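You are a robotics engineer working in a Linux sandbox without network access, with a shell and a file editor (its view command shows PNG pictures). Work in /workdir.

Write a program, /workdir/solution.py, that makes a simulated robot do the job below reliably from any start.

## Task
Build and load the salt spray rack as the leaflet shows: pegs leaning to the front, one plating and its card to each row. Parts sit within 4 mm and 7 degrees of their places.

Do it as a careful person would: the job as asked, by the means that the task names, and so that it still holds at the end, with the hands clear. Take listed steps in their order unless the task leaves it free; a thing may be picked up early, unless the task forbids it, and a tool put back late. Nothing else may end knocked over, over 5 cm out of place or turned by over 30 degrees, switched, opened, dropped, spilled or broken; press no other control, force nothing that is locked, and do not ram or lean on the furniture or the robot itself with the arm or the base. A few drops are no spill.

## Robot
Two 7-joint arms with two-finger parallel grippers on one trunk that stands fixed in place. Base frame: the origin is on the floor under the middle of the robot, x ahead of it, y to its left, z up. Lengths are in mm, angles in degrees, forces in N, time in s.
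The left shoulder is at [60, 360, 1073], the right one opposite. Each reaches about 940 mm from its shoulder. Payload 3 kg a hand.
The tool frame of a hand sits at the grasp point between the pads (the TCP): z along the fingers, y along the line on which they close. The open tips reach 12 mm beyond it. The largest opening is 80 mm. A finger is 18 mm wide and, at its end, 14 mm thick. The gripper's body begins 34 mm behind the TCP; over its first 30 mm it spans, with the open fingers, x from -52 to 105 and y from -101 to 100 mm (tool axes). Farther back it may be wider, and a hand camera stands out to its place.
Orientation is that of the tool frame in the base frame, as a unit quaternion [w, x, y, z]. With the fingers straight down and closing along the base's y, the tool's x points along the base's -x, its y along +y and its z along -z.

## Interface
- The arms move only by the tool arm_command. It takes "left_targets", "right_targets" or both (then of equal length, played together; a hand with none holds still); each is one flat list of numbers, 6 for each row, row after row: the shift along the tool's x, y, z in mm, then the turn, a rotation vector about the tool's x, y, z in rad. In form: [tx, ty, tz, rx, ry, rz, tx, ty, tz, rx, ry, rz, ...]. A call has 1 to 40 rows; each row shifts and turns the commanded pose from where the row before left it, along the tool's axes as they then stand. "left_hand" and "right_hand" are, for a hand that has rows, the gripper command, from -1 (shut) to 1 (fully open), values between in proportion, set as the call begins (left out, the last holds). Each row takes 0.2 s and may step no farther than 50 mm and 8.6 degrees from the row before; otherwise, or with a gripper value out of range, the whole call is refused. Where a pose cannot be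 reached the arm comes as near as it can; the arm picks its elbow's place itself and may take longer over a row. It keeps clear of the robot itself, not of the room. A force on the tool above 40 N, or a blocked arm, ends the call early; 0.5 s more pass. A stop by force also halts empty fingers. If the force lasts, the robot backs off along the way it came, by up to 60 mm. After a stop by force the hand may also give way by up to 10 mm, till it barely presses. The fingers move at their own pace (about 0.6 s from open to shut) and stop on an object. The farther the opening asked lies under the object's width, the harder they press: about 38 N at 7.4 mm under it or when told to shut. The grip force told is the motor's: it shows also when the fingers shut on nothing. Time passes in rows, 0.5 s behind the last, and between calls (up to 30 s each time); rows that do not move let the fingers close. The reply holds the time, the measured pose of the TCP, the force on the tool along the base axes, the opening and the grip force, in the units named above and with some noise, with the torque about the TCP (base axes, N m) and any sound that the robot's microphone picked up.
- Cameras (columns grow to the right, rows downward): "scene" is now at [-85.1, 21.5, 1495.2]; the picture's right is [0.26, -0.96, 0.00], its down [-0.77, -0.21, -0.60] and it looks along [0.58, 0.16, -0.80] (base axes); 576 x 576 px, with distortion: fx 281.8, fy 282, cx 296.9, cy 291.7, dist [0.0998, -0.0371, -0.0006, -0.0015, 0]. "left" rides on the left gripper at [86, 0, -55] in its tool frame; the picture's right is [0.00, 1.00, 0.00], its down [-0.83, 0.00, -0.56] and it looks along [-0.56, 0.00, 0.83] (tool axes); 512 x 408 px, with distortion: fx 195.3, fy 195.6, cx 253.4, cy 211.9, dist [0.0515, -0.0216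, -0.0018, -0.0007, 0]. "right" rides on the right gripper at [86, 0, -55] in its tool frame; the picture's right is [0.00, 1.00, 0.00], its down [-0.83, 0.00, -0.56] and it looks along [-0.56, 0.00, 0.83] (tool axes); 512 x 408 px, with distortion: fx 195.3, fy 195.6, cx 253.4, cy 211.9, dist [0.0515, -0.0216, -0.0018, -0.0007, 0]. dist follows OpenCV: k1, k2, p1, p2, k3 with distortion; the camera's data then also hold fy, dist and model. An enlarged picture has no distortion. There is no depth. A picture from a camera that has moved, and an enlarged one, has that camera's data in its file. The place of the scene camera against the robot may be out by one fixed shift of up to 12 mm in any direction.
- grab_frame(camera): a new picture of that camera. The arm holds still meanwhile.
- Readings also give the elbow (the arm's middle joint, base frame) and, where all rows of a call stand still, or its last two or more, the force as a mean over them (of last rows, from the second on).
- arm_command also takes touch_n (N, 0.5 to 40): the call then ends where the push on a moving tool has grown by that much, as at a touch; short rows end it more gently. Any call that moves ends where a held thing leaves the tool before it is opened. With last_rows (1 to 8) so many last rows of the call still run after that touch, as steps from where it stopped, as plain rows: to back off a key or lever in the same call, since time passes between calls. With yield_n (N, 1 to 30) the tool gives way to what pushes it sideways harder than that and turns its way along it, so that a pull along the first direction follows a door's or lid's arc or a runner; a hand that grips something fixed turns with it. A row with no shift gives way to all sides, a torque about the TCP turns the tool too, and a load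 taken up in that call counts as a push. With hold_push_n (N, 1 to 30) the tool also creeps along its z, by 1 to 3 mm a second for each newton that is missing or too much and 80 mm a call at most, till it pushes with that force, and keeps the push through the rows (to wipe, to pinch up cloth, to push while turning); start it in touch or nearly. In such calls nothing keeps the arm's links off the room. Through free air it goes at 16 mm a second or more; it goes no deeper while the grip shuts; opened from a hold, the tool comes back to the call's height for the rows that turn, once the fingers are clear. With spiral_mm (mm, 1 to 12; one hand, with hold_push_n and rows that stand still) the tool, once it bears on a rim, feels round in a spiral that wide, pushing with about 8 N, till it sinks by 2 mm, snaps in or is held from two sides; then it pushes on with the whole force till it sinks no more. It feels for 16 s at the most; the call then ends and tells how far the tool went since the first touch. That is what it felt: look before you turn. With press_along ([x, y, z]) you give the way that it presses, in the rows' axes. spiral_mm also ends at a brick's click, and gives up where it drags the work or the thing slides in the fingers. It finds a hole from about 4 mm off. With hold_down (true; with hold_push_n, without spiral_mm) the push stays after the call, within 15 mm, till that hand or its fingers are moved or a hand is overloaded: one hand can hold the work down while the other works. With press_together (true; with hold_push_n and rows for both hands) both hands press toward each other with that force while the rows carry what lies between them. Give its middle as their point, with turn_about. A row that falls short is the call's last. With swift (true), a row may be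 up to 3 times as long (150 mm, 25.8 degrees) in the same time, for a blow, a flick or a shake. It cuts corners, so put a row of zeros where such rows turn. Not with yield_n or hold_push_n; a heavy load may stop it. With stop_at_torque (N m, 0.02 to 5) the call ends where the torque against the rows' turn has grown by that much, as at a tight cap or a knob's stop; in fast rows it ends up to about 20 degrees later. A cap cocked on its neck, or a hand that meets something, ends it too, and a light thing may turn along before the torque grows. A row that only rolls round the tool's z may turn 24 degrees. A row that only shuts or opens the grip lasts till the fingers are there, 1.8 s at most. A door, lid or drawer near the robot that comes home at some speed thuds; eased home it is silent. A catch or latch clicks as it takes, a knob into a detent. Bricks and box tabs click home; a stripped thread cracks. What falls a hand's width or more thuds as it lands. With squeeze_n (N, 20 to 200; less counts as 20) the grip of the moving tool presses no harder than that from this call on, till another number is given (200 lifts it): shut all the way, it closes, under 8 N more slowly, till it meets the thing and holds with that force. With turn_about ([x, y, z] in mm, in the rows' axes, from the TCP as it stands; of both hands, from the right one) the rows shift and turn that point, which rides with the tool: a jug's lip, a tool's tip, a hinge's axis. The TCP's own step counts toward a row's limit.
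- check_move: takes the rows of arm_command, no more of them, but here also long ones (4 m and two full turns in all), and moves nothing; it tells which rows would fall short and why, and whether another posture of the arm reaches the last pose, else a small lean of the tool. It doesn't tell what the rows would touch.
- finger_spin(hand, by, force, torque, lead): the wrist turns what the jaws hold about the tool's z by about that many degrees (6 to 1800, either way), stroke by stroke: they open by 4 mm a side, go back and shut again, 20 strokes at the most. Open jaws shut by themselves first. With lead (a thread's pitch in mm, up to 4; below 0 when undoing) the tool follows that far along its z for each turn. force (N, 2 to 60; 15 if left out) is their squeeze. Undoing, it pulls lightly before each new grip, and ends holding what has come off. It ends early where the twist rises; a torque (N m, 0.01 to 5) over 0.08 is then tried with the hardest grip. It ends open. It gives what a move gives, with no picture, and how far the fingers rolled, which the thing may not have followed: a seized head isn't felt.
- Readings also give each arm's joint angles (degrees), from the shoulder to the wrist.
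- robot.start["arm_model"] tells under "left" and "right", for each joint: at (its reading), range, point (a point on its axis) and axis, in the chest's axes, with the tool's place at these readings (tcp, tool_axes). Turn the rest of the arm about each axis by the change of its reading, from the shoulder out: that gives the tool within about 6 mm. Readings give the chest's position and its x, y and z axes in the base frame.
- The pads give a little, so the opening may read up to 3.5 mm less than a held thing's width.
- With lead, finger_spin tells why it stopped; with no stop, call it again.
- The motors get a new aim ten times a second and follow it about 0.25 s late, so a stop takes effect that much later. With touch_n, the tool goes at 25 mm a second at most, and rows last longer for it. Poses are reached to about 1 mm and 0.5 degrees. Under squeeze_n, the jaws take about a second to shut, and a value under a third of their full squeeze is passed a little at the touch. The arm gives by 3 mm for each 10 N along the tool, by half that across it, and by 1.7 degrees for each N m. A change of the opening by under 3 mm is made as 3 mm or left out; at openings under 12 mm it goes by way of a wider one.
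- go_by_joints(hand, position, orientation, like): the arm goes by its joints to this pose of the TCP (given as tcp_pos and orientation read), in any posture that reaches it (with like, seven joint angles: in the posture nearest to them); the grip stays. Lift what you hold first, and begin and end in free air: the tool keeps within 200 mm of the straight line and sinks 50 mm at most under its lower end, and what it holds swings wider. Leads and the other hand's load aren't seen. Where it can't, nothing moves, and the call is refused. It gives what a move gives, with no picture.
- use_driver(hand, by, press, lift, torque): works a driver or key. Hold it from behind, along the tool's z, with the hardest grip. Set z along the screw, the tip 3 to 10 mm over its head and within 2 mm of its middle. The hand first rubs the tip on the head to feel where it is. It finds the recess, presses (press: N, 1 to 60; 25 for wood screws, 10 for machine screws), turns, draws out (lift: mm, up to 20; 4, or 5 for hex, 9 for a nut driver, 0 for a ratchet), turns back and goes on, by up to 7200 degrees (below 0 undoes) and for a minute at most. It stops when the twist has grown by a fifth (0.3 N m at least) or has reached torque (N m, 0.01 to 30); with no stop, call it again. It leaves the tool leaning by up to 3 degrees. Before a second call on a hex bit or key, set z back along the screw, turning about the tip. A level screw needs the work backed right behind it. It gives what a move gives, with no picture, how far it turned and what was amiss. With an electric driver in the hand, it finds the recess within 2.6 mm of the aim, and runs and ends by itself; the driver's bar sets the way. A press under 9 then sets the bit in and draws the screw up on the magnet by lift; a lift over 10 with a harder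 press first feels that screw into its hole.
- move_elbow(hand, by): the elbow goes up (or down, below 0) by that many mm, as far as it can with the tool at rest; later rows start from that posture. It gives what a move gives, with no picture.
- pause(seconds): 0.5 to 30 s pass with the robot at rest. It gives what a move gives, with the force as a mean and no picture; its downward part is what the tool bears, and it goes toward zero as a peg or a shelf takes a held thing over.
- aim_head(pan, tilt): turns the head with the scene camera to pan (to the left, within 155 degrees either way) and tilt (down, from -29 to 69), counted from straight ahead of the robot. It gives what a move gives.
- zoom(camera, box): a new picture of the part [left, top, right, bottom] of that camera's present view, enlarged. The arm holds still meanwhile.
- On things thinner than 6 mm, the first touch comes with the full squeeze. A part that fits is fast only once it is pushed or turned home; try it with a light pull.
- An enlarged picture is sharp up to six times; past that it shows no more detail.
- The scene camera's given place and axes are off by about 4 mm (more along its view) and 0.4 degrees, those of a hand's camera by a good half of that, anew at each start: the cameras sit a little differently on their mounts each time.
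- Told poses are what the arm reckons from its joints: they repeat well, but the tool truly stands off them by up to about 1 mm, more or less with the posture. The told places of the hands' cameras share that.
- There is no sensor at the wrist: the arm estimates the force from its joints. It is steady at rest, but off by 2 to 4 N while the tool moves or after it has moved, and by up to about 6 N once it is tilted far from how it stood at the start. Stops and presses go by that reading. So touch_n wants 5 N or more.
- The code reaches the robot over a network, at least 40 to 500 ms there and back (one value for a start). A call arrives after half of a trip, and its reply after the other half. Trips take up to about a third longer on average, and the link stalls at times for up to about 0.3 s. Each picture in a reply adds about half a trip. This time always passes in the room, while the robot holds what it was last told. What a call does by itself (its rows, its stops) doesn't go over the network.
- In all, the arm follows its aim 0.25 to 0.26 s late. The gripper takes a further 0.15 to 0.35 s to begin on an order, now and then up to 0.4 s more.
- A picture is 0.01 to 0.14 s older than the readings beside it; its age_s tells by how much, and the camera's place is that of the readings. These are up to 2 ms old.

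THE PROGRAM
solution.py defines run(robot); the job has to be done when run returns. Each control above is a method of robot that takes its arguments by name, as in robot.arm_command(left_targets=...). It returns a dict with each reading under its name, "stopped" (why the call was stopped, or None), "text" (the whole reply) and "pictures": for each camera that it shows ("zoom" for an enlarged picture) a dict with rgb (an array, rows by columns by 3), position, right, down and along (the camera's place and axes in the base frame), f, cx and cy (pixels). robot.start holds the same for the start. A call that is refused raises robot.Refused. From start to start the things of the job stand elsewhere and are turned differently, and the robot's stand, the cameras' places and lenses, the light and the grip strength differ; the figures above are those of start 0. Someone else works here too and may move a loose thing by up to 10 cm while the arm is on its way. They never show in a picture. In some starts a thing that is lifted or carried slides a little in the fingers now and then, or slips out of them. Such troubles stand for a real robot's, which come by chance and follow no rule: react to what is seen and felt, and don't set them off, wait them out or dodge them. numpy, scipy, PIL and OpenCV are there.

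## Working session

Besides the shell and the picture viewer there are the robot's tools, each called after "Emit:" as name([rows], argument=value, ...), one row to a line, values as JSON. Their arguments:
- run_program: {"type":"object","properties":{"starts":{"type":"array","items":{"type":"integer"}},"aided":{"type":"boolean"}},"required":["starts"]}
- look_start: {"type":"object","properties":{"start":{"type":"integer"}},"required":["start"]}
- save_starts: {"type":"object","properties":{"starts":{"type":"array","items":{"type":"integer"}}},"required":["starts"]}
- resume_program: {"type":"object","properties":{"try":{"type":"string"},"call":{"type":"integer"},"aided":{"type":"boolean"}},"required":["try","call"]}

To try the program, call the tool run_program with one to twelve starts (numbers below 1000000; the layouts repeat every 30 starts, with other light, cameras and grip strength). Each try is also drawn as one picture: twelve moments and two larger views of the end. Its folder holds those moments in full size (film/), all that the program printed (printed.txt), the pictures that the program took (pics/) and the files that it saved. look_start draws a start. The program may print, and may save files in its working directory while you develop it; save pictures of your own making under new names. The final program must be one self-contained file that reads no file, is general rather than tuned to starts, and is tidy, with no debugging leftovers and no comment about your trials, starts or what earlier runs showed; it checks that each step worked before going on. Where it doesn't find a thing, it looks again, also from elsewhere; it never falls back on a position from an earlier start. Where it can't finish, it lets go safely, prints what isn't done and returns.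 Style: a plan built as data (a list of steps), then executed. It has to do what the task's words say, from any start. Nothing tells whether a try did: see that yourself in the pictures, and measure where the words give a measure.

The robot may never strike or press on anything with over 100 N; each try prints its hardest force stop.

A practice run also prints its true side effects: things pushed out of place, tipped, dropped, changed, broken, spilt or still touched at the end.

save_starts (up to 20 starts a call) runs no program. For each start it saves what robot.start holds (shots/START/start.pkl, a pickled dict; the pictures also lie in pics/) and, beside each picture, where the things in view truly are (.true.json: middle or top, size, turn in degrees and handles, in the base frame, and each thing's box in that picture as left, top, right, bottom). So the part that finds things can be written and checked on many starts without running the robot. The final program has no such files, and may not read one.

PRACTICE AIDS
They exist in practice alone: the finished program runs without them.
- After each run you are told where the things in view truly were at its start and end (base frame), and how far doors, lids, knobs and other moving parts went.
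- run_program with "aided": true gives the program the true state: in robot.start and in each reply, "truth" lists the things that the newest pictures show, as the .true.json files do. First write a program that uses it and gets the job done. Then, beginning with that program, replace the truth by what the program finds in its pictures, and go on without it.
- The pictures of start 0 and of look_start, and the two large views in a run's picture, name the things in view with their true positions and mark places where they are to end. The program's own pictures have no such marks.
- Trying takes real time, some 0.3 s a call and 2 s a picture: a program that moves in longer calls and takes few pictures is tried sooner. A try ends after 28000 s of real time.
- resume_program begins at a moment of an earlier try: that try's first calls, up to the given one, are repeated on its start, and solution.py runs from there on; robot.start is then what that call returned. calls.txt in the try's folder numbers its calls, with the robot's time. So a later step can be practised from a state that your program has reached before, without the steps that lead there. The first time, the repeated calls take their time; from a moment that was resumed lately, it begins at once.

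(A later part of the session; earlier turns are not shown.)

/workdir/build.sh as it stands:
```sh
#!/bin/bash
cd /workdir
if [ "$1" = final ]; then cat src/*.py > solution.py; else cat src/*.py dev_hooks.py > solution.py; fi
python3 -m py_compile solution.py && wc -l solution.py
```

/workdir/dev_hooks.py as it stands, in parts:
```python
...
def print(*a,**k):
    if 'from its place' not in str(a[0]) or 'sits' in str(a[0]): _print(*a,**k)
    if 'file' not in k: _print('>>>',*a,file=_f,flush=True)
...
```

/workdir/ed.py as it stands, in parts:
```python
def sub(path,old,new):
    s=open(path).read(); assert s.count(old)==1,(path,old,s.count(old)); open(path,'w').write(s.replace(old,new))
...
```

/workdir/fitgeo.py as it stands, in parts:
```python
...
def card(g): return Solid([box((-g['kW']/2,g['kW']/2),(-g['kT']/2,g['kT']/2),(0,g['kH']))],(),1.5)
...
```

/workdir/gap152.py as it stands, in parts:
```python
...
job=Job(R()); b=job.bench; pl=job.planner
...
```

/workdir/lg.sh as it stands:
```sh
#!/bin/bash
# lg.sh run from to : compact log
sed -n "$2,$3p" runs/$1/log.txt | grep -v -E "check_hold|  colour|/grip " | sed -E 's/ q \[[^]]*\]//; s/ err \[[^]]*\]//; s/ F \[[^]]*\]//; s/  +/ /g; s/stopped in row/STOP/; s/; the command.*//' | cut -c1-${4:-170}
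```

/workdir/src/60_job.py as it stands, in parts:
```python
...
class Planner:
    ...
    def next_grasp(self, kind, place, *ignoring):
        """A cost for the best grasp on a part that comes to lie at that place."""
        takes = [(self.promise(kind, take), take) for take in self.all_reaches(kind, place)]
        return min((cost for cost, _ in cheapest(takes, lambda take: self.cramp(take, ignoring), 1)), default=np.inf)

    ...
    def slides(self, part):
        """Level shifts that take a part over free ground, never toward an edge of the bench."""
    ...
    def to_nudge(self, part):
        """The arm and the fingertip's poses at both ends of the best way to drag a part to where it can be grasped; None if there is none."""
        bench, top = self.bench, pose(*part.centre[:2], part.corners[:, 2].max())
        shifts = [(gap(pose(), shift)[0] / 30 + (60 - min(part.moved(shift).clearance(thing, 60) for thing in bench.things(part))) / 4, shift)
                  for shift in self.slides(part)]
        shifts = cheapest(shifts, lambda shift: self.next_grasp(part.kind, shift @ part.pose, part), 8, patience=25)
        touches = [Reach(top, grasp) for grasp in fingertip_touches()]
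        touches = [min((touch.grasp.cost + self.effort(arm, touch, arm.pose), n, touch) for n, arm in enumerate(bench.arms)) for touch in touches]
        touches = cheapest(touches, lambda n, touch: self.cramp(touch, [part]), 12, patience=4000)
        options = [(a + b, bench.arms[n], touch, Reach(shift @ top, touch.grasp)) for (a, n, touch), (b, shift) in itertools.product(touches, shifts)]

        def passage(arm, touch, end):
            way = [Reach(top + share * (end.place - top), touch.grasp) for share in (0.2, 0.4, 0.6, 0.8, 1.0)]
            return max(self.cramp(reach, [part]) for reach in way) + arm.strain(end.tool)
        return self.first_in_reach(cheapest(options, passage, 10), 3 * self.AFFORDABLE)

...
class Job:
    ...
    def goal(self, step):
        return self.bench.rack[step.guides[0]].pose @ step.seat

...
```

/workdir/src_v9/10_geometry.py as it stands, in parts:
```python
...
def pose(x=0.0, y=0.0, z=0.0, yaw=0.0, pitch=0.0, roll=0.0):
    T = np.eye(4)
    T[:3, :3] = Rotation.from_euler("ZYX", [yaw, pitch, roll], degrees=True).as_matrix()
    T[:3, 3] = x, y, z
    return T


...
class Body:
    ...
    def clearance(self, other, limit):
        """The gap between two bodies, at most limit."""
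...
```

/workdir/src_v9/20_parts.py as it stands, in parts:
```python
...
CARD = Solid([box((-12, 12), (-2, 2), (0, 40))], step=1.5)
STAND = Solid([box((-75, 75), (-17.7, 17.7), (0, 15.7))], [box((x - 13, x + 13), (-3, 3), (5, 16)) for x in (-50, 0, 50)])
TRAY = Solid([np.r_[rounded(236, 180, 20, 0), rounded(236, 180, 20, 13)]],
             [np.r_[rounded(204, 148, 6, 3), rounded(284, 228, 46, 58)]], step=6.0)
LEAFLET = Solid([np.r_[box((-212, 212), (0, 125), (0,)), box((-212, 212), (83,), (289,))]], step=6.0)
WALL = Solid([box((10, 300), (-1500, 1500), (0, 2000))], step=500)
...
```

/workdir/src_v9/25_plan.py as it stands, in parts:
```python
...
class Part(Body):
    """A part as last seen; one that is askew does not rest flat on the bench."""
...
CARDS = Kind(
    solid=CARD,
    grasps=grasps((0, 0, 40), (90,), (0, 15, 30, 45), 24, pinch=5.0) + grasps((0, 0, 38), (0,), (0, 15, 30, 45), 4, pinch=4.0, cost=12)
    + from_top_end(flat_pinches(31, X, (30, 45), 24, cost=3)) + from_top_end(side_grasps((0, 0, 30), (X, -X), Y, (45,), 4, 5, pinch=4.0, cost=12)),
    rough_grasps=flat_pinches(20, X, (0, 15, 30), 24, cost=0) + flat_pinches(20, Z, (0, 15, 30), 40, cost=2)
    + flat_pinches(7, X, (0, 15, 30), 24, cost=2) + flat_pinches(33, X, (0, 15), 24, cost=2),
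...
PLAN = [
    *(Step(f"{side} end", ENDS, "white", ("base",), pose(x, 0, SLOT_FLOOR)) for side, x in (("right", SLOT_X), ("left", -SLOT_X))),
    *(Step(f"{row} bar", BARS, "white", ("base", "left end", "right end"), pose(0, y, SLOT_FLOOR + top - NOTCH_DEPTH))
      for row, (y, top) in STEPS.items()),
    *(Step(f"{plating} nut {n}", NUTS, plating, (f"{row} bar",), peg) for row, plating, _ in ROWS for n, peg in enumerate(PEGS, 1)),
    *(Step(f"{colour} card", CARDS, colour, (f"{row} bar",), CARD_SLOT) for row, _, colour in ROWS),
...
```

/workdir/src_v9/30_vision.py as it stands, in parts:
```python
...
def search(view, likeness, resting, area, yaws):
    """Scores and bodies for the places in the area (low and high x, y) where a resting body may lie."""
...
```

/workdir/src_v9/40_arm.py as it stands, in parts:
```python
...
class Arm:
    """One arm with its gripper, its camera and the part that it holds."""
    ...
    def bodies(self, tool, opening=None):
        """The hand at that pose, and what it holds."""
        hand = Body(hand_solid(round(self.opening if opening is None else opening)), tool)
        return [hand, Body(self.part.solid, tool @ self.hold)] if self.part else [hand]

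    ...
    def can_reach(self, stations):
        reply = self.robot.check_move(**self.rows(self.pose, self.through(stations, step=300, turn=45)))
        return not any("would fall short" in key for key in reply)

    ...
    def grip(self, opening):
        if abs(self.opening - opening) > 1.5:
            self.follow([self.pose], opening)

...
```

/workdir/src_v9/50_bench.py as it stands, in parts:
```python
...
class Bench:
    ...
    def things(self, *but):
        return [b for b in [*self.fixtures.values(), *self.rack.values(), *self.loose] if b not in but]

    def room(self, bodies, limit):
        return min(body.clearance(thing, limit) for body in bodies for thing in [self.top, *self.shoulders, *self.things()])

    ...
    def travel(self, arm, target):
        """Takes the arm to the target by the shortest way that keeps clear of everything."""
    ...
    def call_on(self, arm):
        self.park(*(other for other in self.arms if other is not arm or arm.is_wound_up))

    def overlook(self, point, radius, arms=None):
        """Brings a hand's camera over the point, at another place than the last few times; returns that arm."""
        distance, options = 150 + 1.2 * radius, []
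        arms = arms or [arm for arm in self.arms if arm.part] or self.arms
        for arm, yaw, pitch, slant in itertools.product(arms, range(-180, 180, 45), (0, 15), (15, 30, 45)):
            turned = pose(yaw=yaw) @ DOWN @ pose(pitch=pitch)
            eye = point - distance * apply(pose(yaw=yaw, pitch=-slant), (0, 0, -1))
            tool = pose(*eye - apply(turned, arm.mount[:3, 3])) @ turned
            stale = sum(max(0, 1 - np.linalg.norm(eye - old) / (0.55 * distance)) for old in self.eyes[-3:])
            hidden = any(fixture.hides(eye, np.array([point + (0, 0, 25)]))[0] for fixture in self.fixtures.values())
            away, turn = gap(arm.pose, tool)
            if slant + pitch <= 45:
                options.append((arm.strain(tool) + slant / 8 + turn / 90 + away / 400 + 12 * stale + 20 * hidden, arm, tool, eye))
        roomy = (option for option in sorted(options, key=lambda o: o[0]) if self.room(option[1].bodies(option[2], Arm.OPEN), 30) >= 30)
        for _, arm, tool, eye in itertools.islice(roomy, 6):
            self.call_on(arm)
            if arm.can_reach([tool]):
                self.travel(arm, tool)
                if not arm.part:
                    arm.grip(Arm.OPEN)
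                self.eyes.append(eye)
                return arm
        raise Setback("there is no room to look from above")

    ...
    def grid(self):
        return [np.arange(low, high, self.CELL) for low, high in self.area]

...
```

Emit:
run_program(starts=[152,155,159,162], aided=true)

```text
start 152: the program ran to its end; ended at 1757 s after 912 calls; force stops 0; side effects: none; picture: runs/055_start152/film.png
truly, at the start (base frame, mm): grey rack base middle [500.0, 180.0, 761.0], turned -89.0 degrees; stepped rack end middle [359.0, 280.0, 790.0], turned -7.0 degrees; stepped rack end middle [360.0, 98.0, 790.0], turned 8.0 degrees; peg bar middle [434.0, 422.0, 768.0], turned -1.0 degrees; silver test nut middle [436.0, -49.0, 768.0], turned -91.0 degrees; silver test nut middle [386.0, -48.0, 768.0], turned -91.0 degrees; silver test nut middle [385.0, -144.0, 768.0], turned -91.0 degrees; silver test nut middle [486.0, -50.0, 768.0], turned -91.0 degrees; blue lot card middle [685.0, -165.0, 775.0], turned -71.0 degrees; peg bar middle [577.0, 473.0, 768.0], turned -2.0 degrees; gold test nut middle [485.0, -146.0, 768.0], turned -91.0 degrees; gold test nut middle [435.0, -145.0, 768.0], turned -91.0 degrees; gold test nut middle [535.0, -99.0, 768.0], turned -91.0 degrees; gold test nut middle [485.0, -98.0, 768.0], turned -91.0 degrees; red lot card middle [652.0, -70.0, 775.0], turned -71.0 degrees; peg bar middle [576.0, 557.0, 768.0], turned -171.0 degrees
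truly, at the end (base frame, mm): grey rack base middle [500.0, 180.0, 761.0], turned -89.0 degrees; stepped rack end middle [498.0, 285.0, 800.0], turned -89.0 degrees; stepped rack end middle [502.0, 75.0, 800.0], turned -89.0 degrees; peg bar middle [451.0, 178.0, 806.0], turned -89.0 degrees; silver test nut middle [445.0, 216.0, 818.0], turned -89.0 degrees; silver test nut middle [445.0, 254.0, 818.0], turned -89.0 degrees; silver test nut middle [447.0, 140.0, 819.0], turned -148.0 degrees; silver test nut middle [447.0, 178.0, 819.0], turned -88.0 degrees; blue lot card middle [685.0, -165.0, 775.0], turned -71.0 degrees; peg bar middle [501.0, 180.0, 826.0], turned -89.0 degrees; gold test nut middle [497.0, 181.0, 839.0], turned -89.0 degrees; gold test nut middle [498.0, 142.0, 839.0], turned -89.0 degrees; gold test nut middle [495.0, 218.0, 839.0], turned -89.0 degrees; gold test nut middle [494.0, 256.0, 838.0], turned -89.0 degrees; red lot card middle [553.0, 36.0, 762.0], turned 136.0 degrees; peg bar middle [550.0, 182.0, 846.0], turned -89.0 degrees
black nut 4: practice drop
black nut 4: the part does not show where it was seen
black nut 4: the hand touched something on its way down
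gold nut 4: the part slipped out of the fingers
gold nut 4: the part does not show where it was seen
silver nut 4: practice drop
green card: practice drop
red card: practice drop
red card: the part lies out of the hand's reach
red card: the part lies out of the hand's reach
red card: the part lies out of the hand's reach
37, in review
    self.refit_fixtures(views, spot, radius)
    ~~~~~~~~~~~~~~~~~~~^^^^^^^^^^^^^^^^^^^^^
  File "solution.py", line 1965, in rf
    if _t.time()-_T0>2600: raise RuntimeError('dev time limit')
                           ^^^^^^^^^^^^^^^^^^^^^^^^^^^^^^^^^^^^
RuntimeError: dev time limit

real 2655 s

start 155: the program ran to its end; ended at 772 s after 479 calls; force stops 0; side effects: none; picture: runs/055_start155/film.png
truly, at the start (base frame, mm): grey rack base middle [442.0, 209.0, 761.0], turned -86.0 degrees; stepped rack end middle [286.0, 294.0, 790.0], turned 1.0 degrees; stepped rack end middle [308.0, 109.0, 790.0], turned -2.0 degrees; peg bar middle [409.0, 405.0, 768.0], turned -1.0 degrees; silver test nut middle [370.0, -55.0, 768.0], turned -86.0 degrees; silver test nut middle [320.0, -59.0, 768.0], turned -86.0 degrees; silver test nut middle [326.0, -154.0, 768.0], turned -86.0 degrees; silver test nut middle [419.0, -52.0, 768.0], turned -86.0 degrees; blue lot card middle [620.0, -164.0, 775.0], turned -103.0 degrees; peg bar middle [498.0, 462.0, 768.0], turned 1.0 degrees; gold test nut middle [425.0, -148.0, 768.0], turned -86.0 degrees; gold test nut middle [376.0, -151.0, 768.0], turned -86.0 degrees; gold test nut middle [472.0, -97.0, 768.0], turned -86.0 degrees; gold test nut middle [422.0, -100.0, 768.0], turned -86.0 degrees; red lot card middle [642.0, -66.0, 775.0], turned -103.0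 degrees; peg bar middle [394.0, 514.0, 768.0], turned 177.0 degrees
truly, at the end (base frame, mm): grey rack base middle [442.0, 209.0, 761.0], turned -86.0 degrees; stepped rack end middle [435.0, 314.0, 800.0], turned -86.0 degrees; stepped rack end middle [451.0, 104.0, 800.0], turned -86.0 degrees; peg bar middle [493.0, 214.0, 846.0], turned -86.0 degrees; silver test nut middle [370.0, -56.0, 768.0], turned -87.0 degrees; silver test nut middle [320.0, -59.0, 768.0], turned -87.0 degrees; silver test nut middle [325.0, -155.0, 768.0], turned -87.0 degrees; silver test nut middle [419.0, -53.0, 768.0], turned -87.0 degrees; blue lot card middle [620.0, -164.0, 775.0], turned -103.0 degrees; peg bar middle [393.0, 205.0, 806.0], turned -86.0 degrees; gold test nut middle [438.0, 210.0, 839.0], turned -86.0 degrees; gold test nut middle [526.0, 61.0, 758.0], turned -178.0 degrees; gold test nut middle [432.0, 285.0, 838.0], turned -85.0 degrees; gold test nut middle [435.0, 247.0, 838.0], turned -86.0 degrees; red lot card middle [642.0, -66.0, 775.0], turned -103.0 degrees; peg bar middle [443.0, 210.0, 826.0], turned -86.0 degrees
black nut 4: practice drop
gold nut 4: practice drop
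gold nut 4: there is no room to look from above
gold nut 4: there is no room to look from above
gold nut 4: there is no room to look from above
gold nut 4: there is no room to look from above
gold nut 4: there is no room to look from above
gold nut 4: there is no room to look from above
gold nut 4: there is no room to look from above
gold nut 4: there is no room to look from above
Not done: gold nut 4, silver nut 1, silver nut 2, silver nut 3, silver nut 4, green card, red card, blue card
real 1285 s

start 159: the program ran to its end; ended at 1642 s after 1061 calls; force stops 2, the hardest at 40 N; side effects: none; picture: runs/055_start159/film.png
truly, at the start (base frame, mm): grey rack base middle [443.0, 269.0, 761.0], turned -90.0 degrees; stepped rack end middle [291.0, 327.0, 790.0], turned -5.0 degrees; stepped rack end middle [289.0, 149.0, 790.0], turned -6.0 degrees; peg bar middle [434.0, 460.0, 768.0], turned 7.0 degrees; silver test nut middle [383.0, -7.0, 768.0], turned -86.0 degrees; silver test nut middle [333.0, -10.0, 768.0], turned -86.0 degrees; silver test nut middle [339.0, -106.0, 768.0], turned -86.0 degrees; silver test nut middle [433.0, -4.0, 768.0], turned -86.0 degrees; blue lot card middle [583.0, -138.0, 775.0], turned -98.0 degrees; peg bar middle [417.0, 529.0, 768.0], turned -3.0 degrees; gold test nut middle [439.0, -99.0, 768.0], turned -86.0 degrees; gold test nut middle [389.0, -103.0, 768.0], turned -86.0 degrees; gold test nut middle [486.0, -48.0, 768.0], turned -86.0 degrees; gold test nut middle [436.0, -52.0, 768.0], turned -86.0 degrees; red lot card middle [598.0, -39.0, 775.0], turned -98.0 degrees; peg bar middle [395.0, 600.0, 768.0], turned 12.0 degrees
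truly, at the end (base frame, mm): grey rack base middle [443.0, 269.0, 761.0], turned -90.0 degrees; stepped rack end middle [443.0, 375.0, 800.0], turned -90.0 degrees; stepped rack end middle [442.0, 165.0, 800.0], turned -90.0 degrees; peg bar middle [492.0, 270.0, 846.0], turned -90.0 degrees; silver test nut middle [389.0, 307.0, 819.0], turned -90.0 degrees; silver test nut middle [388.0, 269.0, 818.0], turned -90.0 degrees; silver test nut middle [388.0, 231.0, 818.0], turned -90.0 degrees; silver test nut middle [389.0, 344.0, 819.0], turned -91.0 degrees; blue lot card middle [392.0, 192.0, 829.0], turned -90.0 degrees; peg bar middle [393.0, 269.0, 806.0], turned -90.0 degrees; gold test nut middle [438.0, 269.0, 838.0], turned -90.0 degrees; gold test nut middle [439.0, 231.0, 839.0], turned -90.0 degrees; gold test nut middle [439.0, 345.0, 838.0], turned -90.0 degrees; gold test nut middle [438.0, 307.0, 839.0], turned -90.0 degrees; red lot card middle [442.0, 192.0, 849.0], turned 90.0 degrees; peg bar middle [443.0, 269.0, 826.0], turned -90.0 degrees
black nut 4: practice drop
black nut 4: the part slipped out of the fingers
gold nut 4: practice drop
gold nut 4: the part slipped out of the fingers
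silver nut 4: practice drop
green card: practice drop
red card: practice drop
red card: the part slipped out of the fingers
red card: the part slipped out of the fingers
blue card: practice drop
The rack is built and loaded.
real 2650 s

start 162: the program ran to its end; ended at 1672 s after 1035 calls; force stops 2, the hardest at 40 N; side effects: none; picture: runs/055_start162/film.png
truly, at the start (base frame, mm): grey rack base middle [496.0, 272.0, 761.0], turned -95.0 degrees; stepped rack end middle [350.0, 392.0, 790.0], turned -3.0 degrees; stepped rack end middle [347.0, 210.0, 790.0], turned 2.0 degrees; peg bar middle [483.0, 515.0, 768.0], turned 0.0 degrees; silver test nut middle [423.0, 55.0, 768.0], turned -95.0 degrees; silver test nut middle [373.0, 59.0, 768.0], turned -95.0 degrees; silver test nut middle [365.0, -37.0, 768.0], turned -95.0 degrees; silver test nut middle [472.0, 50.0, 768.0], turned -95.0 degrees; blue lot card middle [633.0, -94.0, 775.0], turned -91.0 degrees; peg bar middle [438.0, 577.0, 768.0], turned -2.0 degrees; gold test nut middle [464.0, -45.0, 768.0], turned -95.0 degrees; gold test nut middle [414.0, -41.0, 768.0], turned -95.0 degrees; gold test nut middle [518.0, -2.0, 768.0], turned -95.0 degrees; gold test nut middle [468.0, 2.0, 768.0], turned -95.0 degrees; red lot card middle [634.0, 6.0, 775.0], turned -91.0 degrees; peg bar middle [472.0, 649.0, 768.0], turned -13.0 degrees
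truly, at the end (base frame, mm): grey rack base middle [496.0, 273.0, 761.0], turned -95.0 degrees; stepped rack end middle [507.0, 378.0, 800.0], turned -95.0 degrees; stepped rack end middle [487.0, 168.0, 800.0], turned -95.0 degrees; peg bar middle [447.0, 276.0, 806.0], turned -95.0 degrees; silver test nut middle [450.0, 352.0, 818.0], turned -96.0 degrees; silver test nut middle [439.0, 239.0, 819.0], turned -155.0 degrees; silver test nut middle [446.0, 314.0, 819.0], turned -95.0 degrees; silver test nut middle [443.0, 276.0, 819.0], turned -95.0 degrees; blue lot card middle [432.0, 17.0, 755.0], turned -90.0 degrees; peg bar middle [547.0, 268.0, 846.0], turned -96.0 degrees; gold test nut middle [492.0, 275.0, 838.0], turned -96.0 degrees; gold test nut middle [489.0, 236.0, 839.0], turned 144.0 degrees; gold test nut middle [500.0, 350.0, 838.0], turned -155.0 degrees; gold test nut middle [496.0, 312.0, 838.0], turned -96.0 degrees; red lot card middle [489.0, 197.0, 849.0], turned 84.0 degrees; peg bar middle [497.0, 274.0, 826.0], turned -96.0 degrees
black nut 4: practice drop
black nut 4: the hand touched something on its way down
gold nut 4: practice drop
gold nut 4: the hand touched something on its way down
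gold nut 4: the part does not show where it was seen
silver nut 4: the part does not show where it was seen
silver nut 4: practice drop
green card: practice drop
red card: practice drop
blue card: practice drop
37, in review
    self.refit_fixtures(views, spot, radius)
    ~~~~~~~~~~~~~~~~~~~^^^^^^^^^^^^^^^^^^^^^
  File "solution.py", line 1965, in rf
    if _t.time()-_T0>2600: raise RuntimeError('dev time limit')
                           ^^^^^^^^^^^^^^^^^^^^^^^^^^^^^^^^^^^^
RuntimeError: dev time limit

real 2610 s
```

```bash
cd /workdir && f=runs/055_start155/log.txt; n=$(grep -n "gold nut 4: practice drop" $f | cut -d: -f1); ./lg.sh 055_start155 $((n-2)) $((n+60)) 190; echo; grep -h -E "40 N|above" runs/055_start159/log.txt runs/055_start162/log.txt | sed -E 's/ q \[[^]]*\]//; s/  +/ /g' | cut -c1-250
```

```text
566s l take/lift/go 1 [496.6 66.5 891. ] w 41.6 0.0 heard=thud
 DROP carry
>>> gold nut 4: practice drop
568s l see_through/recover/feel 3 [496.2 66.8 930.6] w 41.6 0.0 
572s l travel/go/go 8 [ 385.4 -161.9 967.4] w 41.6 0.0 
 fit#219 review nut [-0.9 0.1 -0.6 0. 0. -1. ] sup 0.87 f 319
580s l travel/go/go 20 [ 378.2 -150.8 946.8] w 79.7 0.1 
 fit#220 rf tray [-1.2 0.4 0.2 0. 0. -0.7] sup 0.65 f 425
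 hunt#221 nut gold [] 0.1s
 truth [([526.0, 61.0, 758.0], -178.0, 90)]
582s l raise_elbow [ 377.6 -151.6 946.9] elbow [199.9, 250.9, 1347.9] [178.1, 239.2, 1351.9] 
585s l travel/go/go 8 [ 458.5 -19.9 1051.3] w 79.7 0.1 
 fit#222 review nut [ 0.1 1.5 -0.2 -0. -0. -3.9] sup 0.67 f 242
 fit#223 review nut [-0.2 1. -0.1 -0. -0. -1.6] sup 0.70 f 242
 fit#224 review nut [ 0.7 1.3 -0.3 -0. -0. -1.4] sup 0.54 f 242
 fit#225 review nut [ 0.2 1.7 -0.2 -0. -0. -0.5] sup 0.57 f 242
590s l travel/go/go 14 [ 358.6 34.1 1032.6] w 79.7 0.0 
 fit#226 rf leaflet [ 1.1 0.7 0. 0. -0. 0. ] sup 1.00 f 263
 fit#227 rf stand [-0.2 -2.1 -0.2 -0. -0. 0.5] sup 0.93 f 263
 fit#228 rf tray [-0.5 0.8 -0.1 -0. 0. 0.2] sup 0.53 f 263
 hunt#229 nut gold ['0.84[524.6 62. 758. 1.8 0. 90. ]'] 2.5s
 truth [([526.0, 61.0, 758.0], -178.0, 90)]
>>> gold nut 4: there is no room to look from above
597s l travel/go/go 8 [ 390. -152.1 967.7] w 79.7 0.0 
 fit#230 review nut [ 0.6 -1.4 -0.5 0. 0. -2.1] sup 0.79 f 356
604s l travel/go/go 26 [ 378.1 -151.6 948. ] w 79.7 0.1 
 fit#231 rf tray [ 0.4 -1.1 0. 0. 0. -0.2] sup 0.66 f 428
 hunt#232 nut gold [] 0.1s
 truth [([526.0, 61.0, 758.0], -178.0, 90)]
606s l raise_elbow [ 377.9 -151.7 947.6] elbow [212.0, 257.1, 1343.0] [194.0, 248.1, 1349.0] 
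609s l travel/go/go 8 [ 456.4 30.4 1011.2] w 79.7 0.0 
 fit#233 review nut [ 0.1 -0. -0. 0. -0. -0.6] sup 0.62 f 254
 fit#234 review nut [-1.7 -0.6 0.3 0. -0. 0.8] sup 0.73 f 254
 fit#235 review nut [-0.4 -0.6 0.1 -0. -0. -1.7] sup 0.72 f 254
 fit#236 review nut [ 0.3 -0.5 0. 0. -0. 1.4] sup 0.67 f 254
615s l travel/go/go 14 [ 344.3 -37.4 1050.6] w 79.7 0.1 
 fit#237 rf leaflet [ 0.3 -1.8 0.1 0. -0. -0.1] sup 1.00 f 243
 fit#238 rf tray [-0.1 0.1 0.2 -0. 0. 0.1] sup 0.58 f 243
 hunt#239 nut gold ['0.86[525.1 61.2 758.8 1.5 0. 90. ]'] 2.1s
 truth [([526.0, 61.0, 758.0], -178.0, 90)]
>>> gold nut 4: there is no room to look from above
621s l travel/go/go 8 [ 371.4 -151.9 946.3] w 79.7 0.0 
 fit#240 review nut [ 1.4 1.2 -0.7 -0. 0. 1.4] sup 0.76 f 426
629s l travel/go/go 27 [ 378.7 -150.8 947.1] w 79.7 0.0 
 fit#241 rf tray [-0.3 0.3 0.2 0. 0. -0.2] sup 0.62 f 427
 hunt#242 nut gold [] 0.1s
 truth [([526.0, 61.0, 758.0], -178.0, 90)]
631s l raise_elbow [ 378.7 -150.9 947.9] elbow [225.1, 266.1, 1339.2] [176.8, 240.0, 1354.2] 
634s l travel/go/go 8 [ 448.2 -5.7 1012.3] w 79.7 0.1 
 fit#243 review nut [-0.5 0. 0. 0. -0. -1.5] sup 0.61 f 253

1399s r take/seize/feel 15 [352.7 87.9 765.2] err [ 0.7 -0.1 -1.2 -0.1 0.1 0. ] w 31.4 0.1 F [1.2, -1.5, 1.8] stopped in row 15 (right hand): the force on the tool passed its limit at 40 N (the readings are from after th
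1587s l move_aside/set_down/feel 16 [379.1 82.2 764.2] err [ 3.4 0.1 -11.3 0.2 0.4 -0. ] w 38.9 25.2 F [0.7, 1.8, -2.4] stopped in row 14 (left hand): the force on the tool passed its limit at 40 N (the readings are from after the
779s l take/seize/grip 1 [437.7 122.9 765.4] err [ 1.3 -0.1 1.2 0.1 0.5 -0.1] w 29.8 26.3 F [-0.5, -1.1, 0.9] stopped in row 1 (left hand): the force on the tool passed its limit at 40 N (the readings are from after the 
1367s l take/seize/feel 14 [439.9 128. 764.4] err [ 0.4 0.2 -0.9 -0.1 0.2 0.2] w 46.9 0.0 F [-0.5, -0.3, 1.1] stopped in row 14 (left hand): the force on the tool passed its limit at 40 N (the readings are from after the
```

```bash
cd /workdir && python3 - <<'EOF'
exec(open('ed.py').read())
sub(B, '''    def overlook(self, point, radius, arms=None):
        """Brings a hand's camera over the point, at another place than the last few times; returns that arm."""
        distance, options = 150 + 1.2 * radius, []
        arms = arms or [arm for arm in self.arms if arm.part] or self.arms
''', '''    def vantages(self, point, distance, arms):
        """The best few arms, tool poses and camera places for a look at the point, away from those of the last few times."""
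        options = []
''')
sub(B, '''        roomy = (option for option in sorted(options, key=lambda o: o[0]) if self.room(option[1].bodies(option[2], Arm.OPEN), 30) >= 30)
        for _, arm, tool, eye in itertools.islice(roomy, 6):
            self.call_on(arm)
            if arm.can_reach([tool]):
                self.travel(arm, tool)
                if not arm.part:
                    arm.grip(Arm.OPEN)
                self.eyes.append(eye)
                return arm
''', '''        options.sort(key=lambda o: o[0])
        return itertools.islice(((arm, tool, eye) for _, arm, tool, eye in options if self.room(arm.bodies(tool, Arm.OPEN), 30) >= 30), 6)

    def overlook(self, point, radius, arms=None):
        """Brings a hand's camera over the point, as close as there is room for; returns that arm."""
        arms = arms or [arm for arm in self.arms if arm.part] or self.arms
        for distance in (150, 200, 260, 330):
            for arm, tool, eye in self.vantages(point, distance + 1.2 * radius, arms):
                self.call_on(arm)
                if arm.can_reach([tool]):
                    self.travel(arm, tool)
                    if not arm.part:
                        arm.grip(Arm.OPEN)
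                    self.eyes.append(eye)
                    return arm
''')
EOF
sed -n '/def vantages/,/# -- looking/p' src/50_bench.py; grep -c "check_move" runs/055_start155/log.txt
f=runs/055_start152/log.txt; n=$(grep -n "red card: practice drop" $f | cut -d: -f1); ./lg.sh 055_start152 $n $((n+75)) 150 | grep -v -E "fit#|travel/go"; ls runs/055_start152/f*.jpg | tail -2
```

```text
    def vantages(self, point, distance, arms):
        """The best few arms, tool poses and camera places for a look at the point, away from those of the last few times."""
        options = []
        for arm, yaw, pitch, slant in itertools.product(arms, range(-180, 180, 45), (0, 15), (15, 30, 45)):
            turned = pose(yaw=yaw) @ DOWN @ pose(pitch=pitch)
            eye = point - distance * apply(pose(yaw=yaw, pitch=-slant), (0, 0, -1))
            tool = pose(*eye - apply(turned, arm.mount[:3, 3])) @ turned
            stale = sum(max(0, 1 - np.linalg.norm(eye - old) / (0.55 * distance)) for old in self.eyes[-3:])
            hidden = any(fixture.hides(eye, np.array([point + (0, 0, 25)]))[0] for fixture in self.fixtures.values())
            away, turn = gap(arm.pose, tool)
            if slant + pitch <= 45:
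                options.append((arm.strain(tool) + slant / 8 + turn / 90 + away / 400 + 12 * stale + 20 * hidden, arm, tool, eye))
        options.sort(key=lambda o: o[0])
        return itertools.islice(((arm, tool, eye) for _, arm, tool, eye in options if self.room(arm.bodies(tool, Arm.OPEN), 30) >= 30), 6)

    def overlook(self, point, radius, arms=None):
        """Brings a hand's camera over the point, as close as there is room for; returns that arm."""
        arms = arms or [arm for arm in self.arms if arm.part] or self.arms
        for distance in (150, 200, 260, 330):
            for arm, tool, eye in self.vantages(point, distance + 1.2 * radius, arms):
                self.call_on(arm)
                if arm.can_reach([tool]):
                    self.travel(arm, tool)
                    if not arm.part:
                        arm.grip(Arm.OPEN)
                    self.eyes.append(eye)
                    return arm
        raise Setback("there is no room to look from above")

    # -- looking
0
>>> red card: practice drop
 hunt#426 card red ['0.92[552.9 36.4 761.4 -40.2 89.9 134.7]'] 3.9s
 truth [([553.0, 36.0, 762.0], 136.0, 90)]
1616s l raise_elbow [ 329.1 700. 1129.9] elbow [-46.0, 402.0, 1378.9] [4.1, 350.9, 1395.0] 
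1631s r raise_elbow [ 330.8 -699.7 1132.1] elbow [-23.9, -379.0, 1387.8] [-7.2, -362.9, 1392.9] 
 hunt#428 card red ['0.82[553.1 36.6 762. -92.8 89.9 -99. ]'] 3.6s
 truth [([553.0, 36.0, 762.0], 136.0, 90)]
 costs [2445.5 2461.8 2463.3 2471.6 2480.4]
 to_seat None 0.2s
 costs [ 374.1 379.3 809. 814.6 2144.1]
 to_take None 0.2s
 costs [239.4 240.5 241.6 242. 242.1]
 costs [3.8 4.1 4.3 4.3 4.3]
 costs [243.5 243.6 243.7 243.8 243.8]
 to_nudge None 16.3s
>>> red card: the part lies out of the hand's reach
 hunt#431 card red ['0.96[552.9 36.3 762.5 -35. 90. -40.9]'] 3.9s
 truth [([553.0, 36.0, 762.0], 136.0, 90)]
 costs [2440.4 2456. 2458.3 2465. 2475.3]
 to_seat None 0.3s
 costs [ 375.8 382. 821.4 826.9 2224.3]
 to_take None 0.3s
 costs [216.6 217.4 218.7 218.9 219. ]
 costs [3.7 4.2 4.3 4.3 4.3]
 costs [220.8 220.9 220.9 220.9 221. ]
 to_nudge None 11.3s
>>> red card: the part lies out of the hand's reach
 hunt#434 card red ['0.84A[552.4 36.4 762. -61.3 88.4 113.2]'] 4.2s
 truth [([553.0, 36.0, 762.0], 136.0, 90)]
 hunt#436 card red ['0.84[553.1 36.4 761.7 -58. 88.5 115.8]'] 3.7s
 truth [([553.0, 36.0, 762.0], 136.0, 90)]
 costs [2357.2 2377.2 2389.7 2396.7 2400.1]
 to_seat None 0.2s
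 costs [ 364.2 377.2 771.2 773.5 2087.3]
 to_take None 0.4s
 costs [181.6 182.3 183.3 184. 184.7]
 costs [2.8 3.5 3.8 4. 4.1]
 costs [184.5 185.1 185.2 185.3 185.7]
 to_nudge None 17.9s
>>> red card: the part lies out of the hand's reach
Traceback (most recent call last):
 File "solution.py", line 1977, in run
 try: _run(robot)
 ~~~~^^^^^^^
 File "solution.py", line 1859, in run
 Job(robot).run()
 ~~~~~~~~~~~~~~^^
 File "solution.py", line 1846, in run
 if step.name not in rack and not self.see_through(step):
runs/055_start152/f435.jpg
runs/055_start152/f436.jpg
```

```bash
cd /workdir && grep -E "detect (tray|leaflet|stand)" runs/055_start152/log.txt | head -4 | cut -c1-150; sed -n '1,/^b.fixtures/p' gap152.py | grep -v "^im=\|^lab,\|^P=" > gapc.py; cat >> gapc.py <<'EOF'
for s in PLAN[:18]: b.rack[s.name]=Part(s.kind.solid,job.goal(s),s.colour,s.kind)
import re
L=open('runs/055_start152/log.txt').read()
for name,solid in(('tray',TRAY),('leaflet',LEAFLET),('stand',STAND)):
    v=[float(x) for x in re.search(r'detect '+name+r' \w+ \d+ \[\'[\d.]+\[([^\]]*)\]',L).group(1).split()]; b.fixtures[name]=Body(solid,pose(*v[:2],750,v[3])); print(name,v)
b.area=((280,v[0]+90),(-260,800)); b.fixtures['wall']=Body(WALL,pose(b.area[0][1])); b.bare=np.ones([len(g) for g in b.grid()],bool); b.clutter=~b.bare
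T=pose(552.9,36.3,762,-35,90,-40.9)@pose(z=-20); card=Part(CARD,T,'red',CARDS); b.loose.append(card)
print(card.centre,[round(card.clearance(t,30),1) for t in b.things(card)][:6])
S=list(pl.slides(card)); print(len(S),[s[:2,3].round().tolist() for s in S if np.linalg.norm(s[:2,3])>39])
t=time.time(); r=pl.to_nudge(card); print('nudge',r and (r[0].side,(r[2].place-r[1].place)[:2,3],r[1].cramp),time.time()-t)
print('open ground',pl.next_grasp(CARDS,pose(-190,60)@T,card))
EOF
python3 gapc.py | cut -c1-600
```

```text
  detect leaflet paper 1 ['0.94[643.8 194.1 751.4 -89.6   0.2  -0.2]'] 0.4s
  detect leaflet paper 1 ['0.94[622.2 191.9 751.4 -89.5   0.1  -0.2]'] 0.3s
  detect stand wood 4 ['0.80[ 667.9 -118.6  750.2  -71.3   -0.1    0.1]'] 0.3s
  detect tray white 4 ['0.73[460.  -98.7 750.5  -1.    0.1  -0.1]'] 0.3s
tray [460.0, -98.7, 750.5, -1.0, 0.1, -0.1]
leaflet [643.8, 194.1, 751.4, -89.6, 0.2, -0.2]
stand [667.9, -118.6, 750.2, -71.3, -0.1, 0.1]
[552.9  36.3 762. ] [np.float64(30.0), 30, 30, 30, np.float64(10.4), np.float64(26.4)]
43 [[40.0, 0.0], [64.0, 0.0], [39.0, 10.0], [-40.0, 0.0], [-64.0, 0.0], [-100.0, 0.0], [-148.0, 0.0], [-39.0, -10.0], [-62.0, -17.0], [-97.0, -26.0], [-143.0, -38.0], [-35.0, -20.0], [-55.0, -32.0], [-28.0, -28.0], [-20.0, -35.0], [-10.0, -39.0], [-0.0, -40.0], [10.0, -39.0], [20.0, -35.0], [28.0, -28.0], [45.0, -45.0], [71.0, -71.0], [35.0, -20.0], [55.0, -32.0], [39.0, -10.0], [62.0, -17.0]]
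nudge None 17.330272912979126
open ground 233.59943946243553
```

```bash
cd /workdir && python3 - <<'EOF'
exec(open('ed.py').read())
sub(J, '''        """The arm and the fingertip's poses at both ends of the best way to drag a part to where it can be grasped; None if there is none."""
''', '''        """The arm and the fingertip's poses at both ends of the best drag: to a good grasp, or else into the open; None if there is none."""
''')
sub(J, "lambda shift: self.next_grasp(part.kind, shift @ part.pose, part), 8, patience=25)", "lambda shift: min(2 * self.AFFORDABLE, self.next_grasp(part.kind, shift @ part.pose, part)), 8, patience=25)")
EOF
python3 gapc.py | cut -c1-200 | tail -2; awk '{ if (length($0)>m) m=length($0) } END {print m}' src/*.py; grep -n "min(2 \* self" src/60_job.py | awk '{print length($0)}'
```

```text
nudge ('left', array([-14.1, -14.1]), np.float64(0.7094073628262068)) 17.833107709884644
open ground 233.59943946243553
150
146
```

```bash
cd /workdir && sed -i 's/_T0>2600/_T0>4200/' dev_hooks.py && ./build.sh && cat drop3_hooks.py >> solution.py && python3 -m py_compile solution.py
```

```text
1984 solution.py
```

Emit:
run_program(starts=[152,155,162], aided=true)

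```text
start 152: the program ran to its end; ended at 1753 s after 974 calls; force stops 1, the hardest at 40 N; side effects: none; picture: runs/056_start152/film.png
truly, at the start (base frame, mm): grey rack base middle [500.0, 180.0, 761.0], turned -89.0 degrees; stepped rack end middle [359.0, 280.0, 790.0], turned -7.0 degrees; stepped rack end middle [360.0, 98.0, 790.0], turned 8.0 degrees; peg bar middle [434.0, 422.0, 768.0], turned -1.0 degrees; silver test nut middle [436.0, -49.0, 768.0], turned -91.0 degrees; silver test nut middle [386.0, -48.0, 768.0], turned -91.0 degrees; silver test nut middle [385.0, -144.0, 768.0], turned -91.0 degrees; silver test nut middle [486.0, -50.0, 768.0], turned -91.0 degrees; blue lot card middle [685.0, -165.0, 775.0], turned -71.0 degrees; peg bar middle [577.0, 473.0, 768.0], turned -2.0 degrees; gold test nut middle [485.0, -146.0, 768.0], turned -91.0 degrees; gold test nut middle [435.0, -145.0, 768.0], turned -91.0 degrees; gold test nut middle [535.0, -99.0, 768.0], turned -91.0 degrees; gold test nut middle [485.0, -98.0, 768.0], turned -91.0 degrees; red lot card middle [652.0, -70.0, 775.0], turned -71.0 degrees; peg bar middle [576.0, 557.0, 768.0], turned -171.0 degrees
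truly, at the end (base frame, mm): grey rack base middle [500.0, 180.0, 761.0], turned -89.0 degrees; stepped rack end middle [498.0, 285.0, 800.0], turned -89.0 degrees; stepped rack end middle [503.0, 75.0, 800.0], turned -89.0 degrees; peg bar middle [451.0, 180.0, 806.0], turned -89.0 degrees; silver test nut middle [445.0, 256.0, 819.0], turned -88.0 degrees; silver test nut middle [447.0, 180.0, 819.0], turned -89.0 degrees; silver test nut middle [447.0, 141.0, 819.0], turned 91.0 degrees; silver test nut middle [446.0, 218.0, 819.0], turned -89.0 degrees; blue lot card middle [452.0, 103.0, 829.0], turned 92.0 degrees; peg bar middle [501.0, 180.0, 826.0], turned -89.0 degrees; gold test nut middle [497.0, 142.0, 838.0], turned -148.0 degrees; gold test nut middle [496.0, 180.0, 838.0], turned -148.0 degrees; gold test nut middle [495.0, 218.0, 838.0], turned -89.0 degrees; gold test nut middle [494.0, 256.0, 838.0], turned -89.0 degrees; red lot card middle [502.0, 103.0, 849.0], turned -89.0 degrees; peg bar middle [551.0, 182.0, 846.0], turned -89.0 degrees
back bar: the part slipped out of the fingers
black nut 4: practice drop
black nut 4: the hand touched something on its way down
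black nut 4: the hand touched something on its way down
gold nut 1: the part slipped out of the fingers
gold nut 4: practice drop
silver nut 4: practice drop
green card: practice drop
red card: practice drop
blue card: practice drop
blue card: the part slipped out of the fingers
The rack is built and loaded.
real 2513 s

start 155: the program ran to its end; ended at 2018 s after 1099 calls; force stops 1, the hardest at 40 N; side effects: none; picture: runs/056_start155/film.png
truly, at the start (base frame, mm): grey rack base middle [442.0, 209.0, 761.0], turned -86.0 degrees; stepped rack end middle [286.0, 294.0, 790.0], turned 1.0 degrees; stepped rack end middle [308.0, 109.0, 790.0], turned -2.0 degrees; peg bar middle [409.0, 405.0, 768.0], turned -1.0 degrees; silver test nut middle [370.0, -55.0, 768.0], turned -86.0 degrees; silver test nut middle [320.0, -59.0, 768.0], turned -86.0 degrees; silver test nut middle [326.0, -154.0, 768.0], turned -86.0 degrees; silver test nut middle [419.0, -52.0, 768.0], turned -86.0 degrees; blue lot card middle [620.0, -164.0, 775.0], turned -103.0 degrees; peg bar middle [498.0, 462.0, 768.0], turned 1.0 degrees; gold test nut middle [425.0, -148.0, 768.0], turned -86.0 degrees; gold test nut middle [376.0, -151.0, 768.0], turned -86.0 degrees; gold test nut middle [472.0, -97.0, 768.0], turned -86.0 degrees; gold test nut middle [422.0, -100.0, 768.0], turned -86.0 degrees; red lot card middle [642.0, -66.0, 775.0], turned -103.0 degrees; peg bar middle [394.0, 514.0, 768.0], turned 177.0 degrees
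truly, at the end (base frame, mm): grey rack base middle [442.0, 209.0, 761.0], turned -86.0 degrees; stepped rack end middle [435.0, 314.0, 800.0], turned -86.0 degrees; stepped rack end middle [450.0, 104.0, 800.0], turned -86.0 degrees; peg bar middle [492.0, 213.0, 846.0], turned -86.0 degrees; silver test nut middle [386.0, 242.0, 819.0], turned -85.0 degrees; silver test nut middle [389.0, 204.0, 819.0], turned -86.0 degrees; silver test nut middle [391.0, 166.0, 818.0], turned 35.0 degrees; silver test nut middle [383.0, 280.0, 818.0], turned -86.0 degrees; blue lot card middle [398.0, 127.0, 829.0], turned 94.0 degrees; peg bar middle [393.0, 205.0, 806.0], turned -86.0 degrees; gold test nut middle [438.0, 209.0, 838.0], turned -86.0 degrees; gold test nut middle [441.0, 171.0, 839.0], turned 35.0 degrees; gold test nut middle [433.0, 284.0, 838.0], turned -86.0 degrees; gold test nut middle [435.0, 247.0, 838.0], turned -86.0 degrees; red lot card middle [448.0, 132.0, 849.0], turned -86.0 degrees; peg bar middle [443.0, 209.0, 826.0], turned -86.0 degrees
black nut 4: practice drop
gold nut 4: practice drop
silver nut 4: practice drop
green card: practice drop
green card: the part does not show where it was seen
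red card: practice drop
red card: the fingers did not close on the part
blue card: practice drop
blue card: the fingers did not close on the part
blue card: the fingers did not close on the part
The rack is built and loaded.
real 2806 s

start 162: the program ran to its end; ended at 3076 s after 1996 calls; force stops 0; side effects: none; picture: runs/056_start162/film.png
truly, at the start (base frame, mm): grey rack base middle [496.0, 272.0, 761.0], turned -95.0 degrees; stepped rack end middle [350.0, 392.0, 790.0], turned -3.0 degrees; stepped rack end middle [347.0, 210.0, 790.0], turned 2.0 degrees; peg bar middle [483.0, 515.0, 768.0], turned 0.0 degrees; silver test nut middle [423.0, 55.0, 768.0], turned -95.0 degrees; silver test nut middle [373.0, 59.0, 768.0], turned -95.0 degrees; silver test nut middle [365.0, -37.0, 768.0], turned -95.0 degrees; silver test nut middle [472.0, 50.0, 768.0], turned -95.0 degrees; blue lot card middle [633.0, -94.0, 775.0], turned -91.0 degrees; peg bar middle [438.0, 577.0, 768.0], turned -2.0 degrees; gold test nut middle [464.0, -45.0, 768.0], turned -95.0 degrees; gold test nut middle [414.0, -41.0, 768.0], turned -95.0 degrees; gold test nut middle [518.0, -2.0, 768.0], turned -95.0 degrees; gold test nut middle [468.0, 2.0, 768.0], turned -95.0 degrees; red lot card middle [634.0, 6.0, 775.0], turned -91.0 degrees; peg bar middle [472.0, 649.0, 768.0], turned -13.0 degrees
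truly, at the end (base frame, mm): grey rack base middle [497.0, 272.0, 761.0], turned -95.0 degrees; stepped rack end middle [507.0, 377.0, 800.0], turned -95.0 degrees; stepped rack end middle [487.0, 168.0, 800.0], turned -96.0 degrees; peg bar middle [447.0, 278.0, 806.0], turned -96.0 degrees; silver test nut middle [440.0, 241.0, 819.0], turned -96.0 degrees; silver test nut middle [446.0, 317.0, 818.0], turned -96.0 degrees; silver test nut middle [443.0, 278.0, 818.0], turned -95.0 degrees; silver test nut middle [450.0, 354.0, 818.0], turned -96.0 degrees; blue lot card middle [483.0, 44.0, 755.0], turned 12.0 degrees; peg bar middle [547.0, 269.0, 846.0], turned -95.0 degrees; gold test nut middle [492.0, 274.0, 838.0], turned -95.0 degrees; gold test nut middle [489.0, 237.0, 839.0], turned -36.0 degrees; gold test nut middle [496.0, 312.0, 838.0], turned -96.0 degrees; gold test nut middle [500.0, 350.0, 838.0], turned -96.0 degrees; red lot card middle [489.0, 197.0, 849.0], turned -96.0 degrees; peg bar middle [497.0, 273.0, 826.0], turned -96.0 degrees
black nut 4: practice drop
black nut 4: the part does not show where it was seen
gold nut 4: practice drop
gold nut 4: the hand touched something on its way down
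gold nut 4: the hand touched something on its way down
gold nut 4: the hand touched something on its way down
silver nut 4: practice drop
green card: practice drop
red card: practice drop
red card: the fingers did not close on the part
red card: the fingers did not close on the part
blue card: practice drop
blue card: the part cannot be brought into a pose to be put in
blue card: the part cannot be brought into a pose to be put in
blue card: the part cannot be brought into a pose to be put in
blue card: the fingers did not close on the part
blue card: the part cannot be brought into a pose to be put in
blue card: the part cannot be brought into a pose to be put in
blue card: the part cannot be brought into a pose to be put in
blue card: the fingers did not close on the part
Not done: blue card
real 4205 s
```

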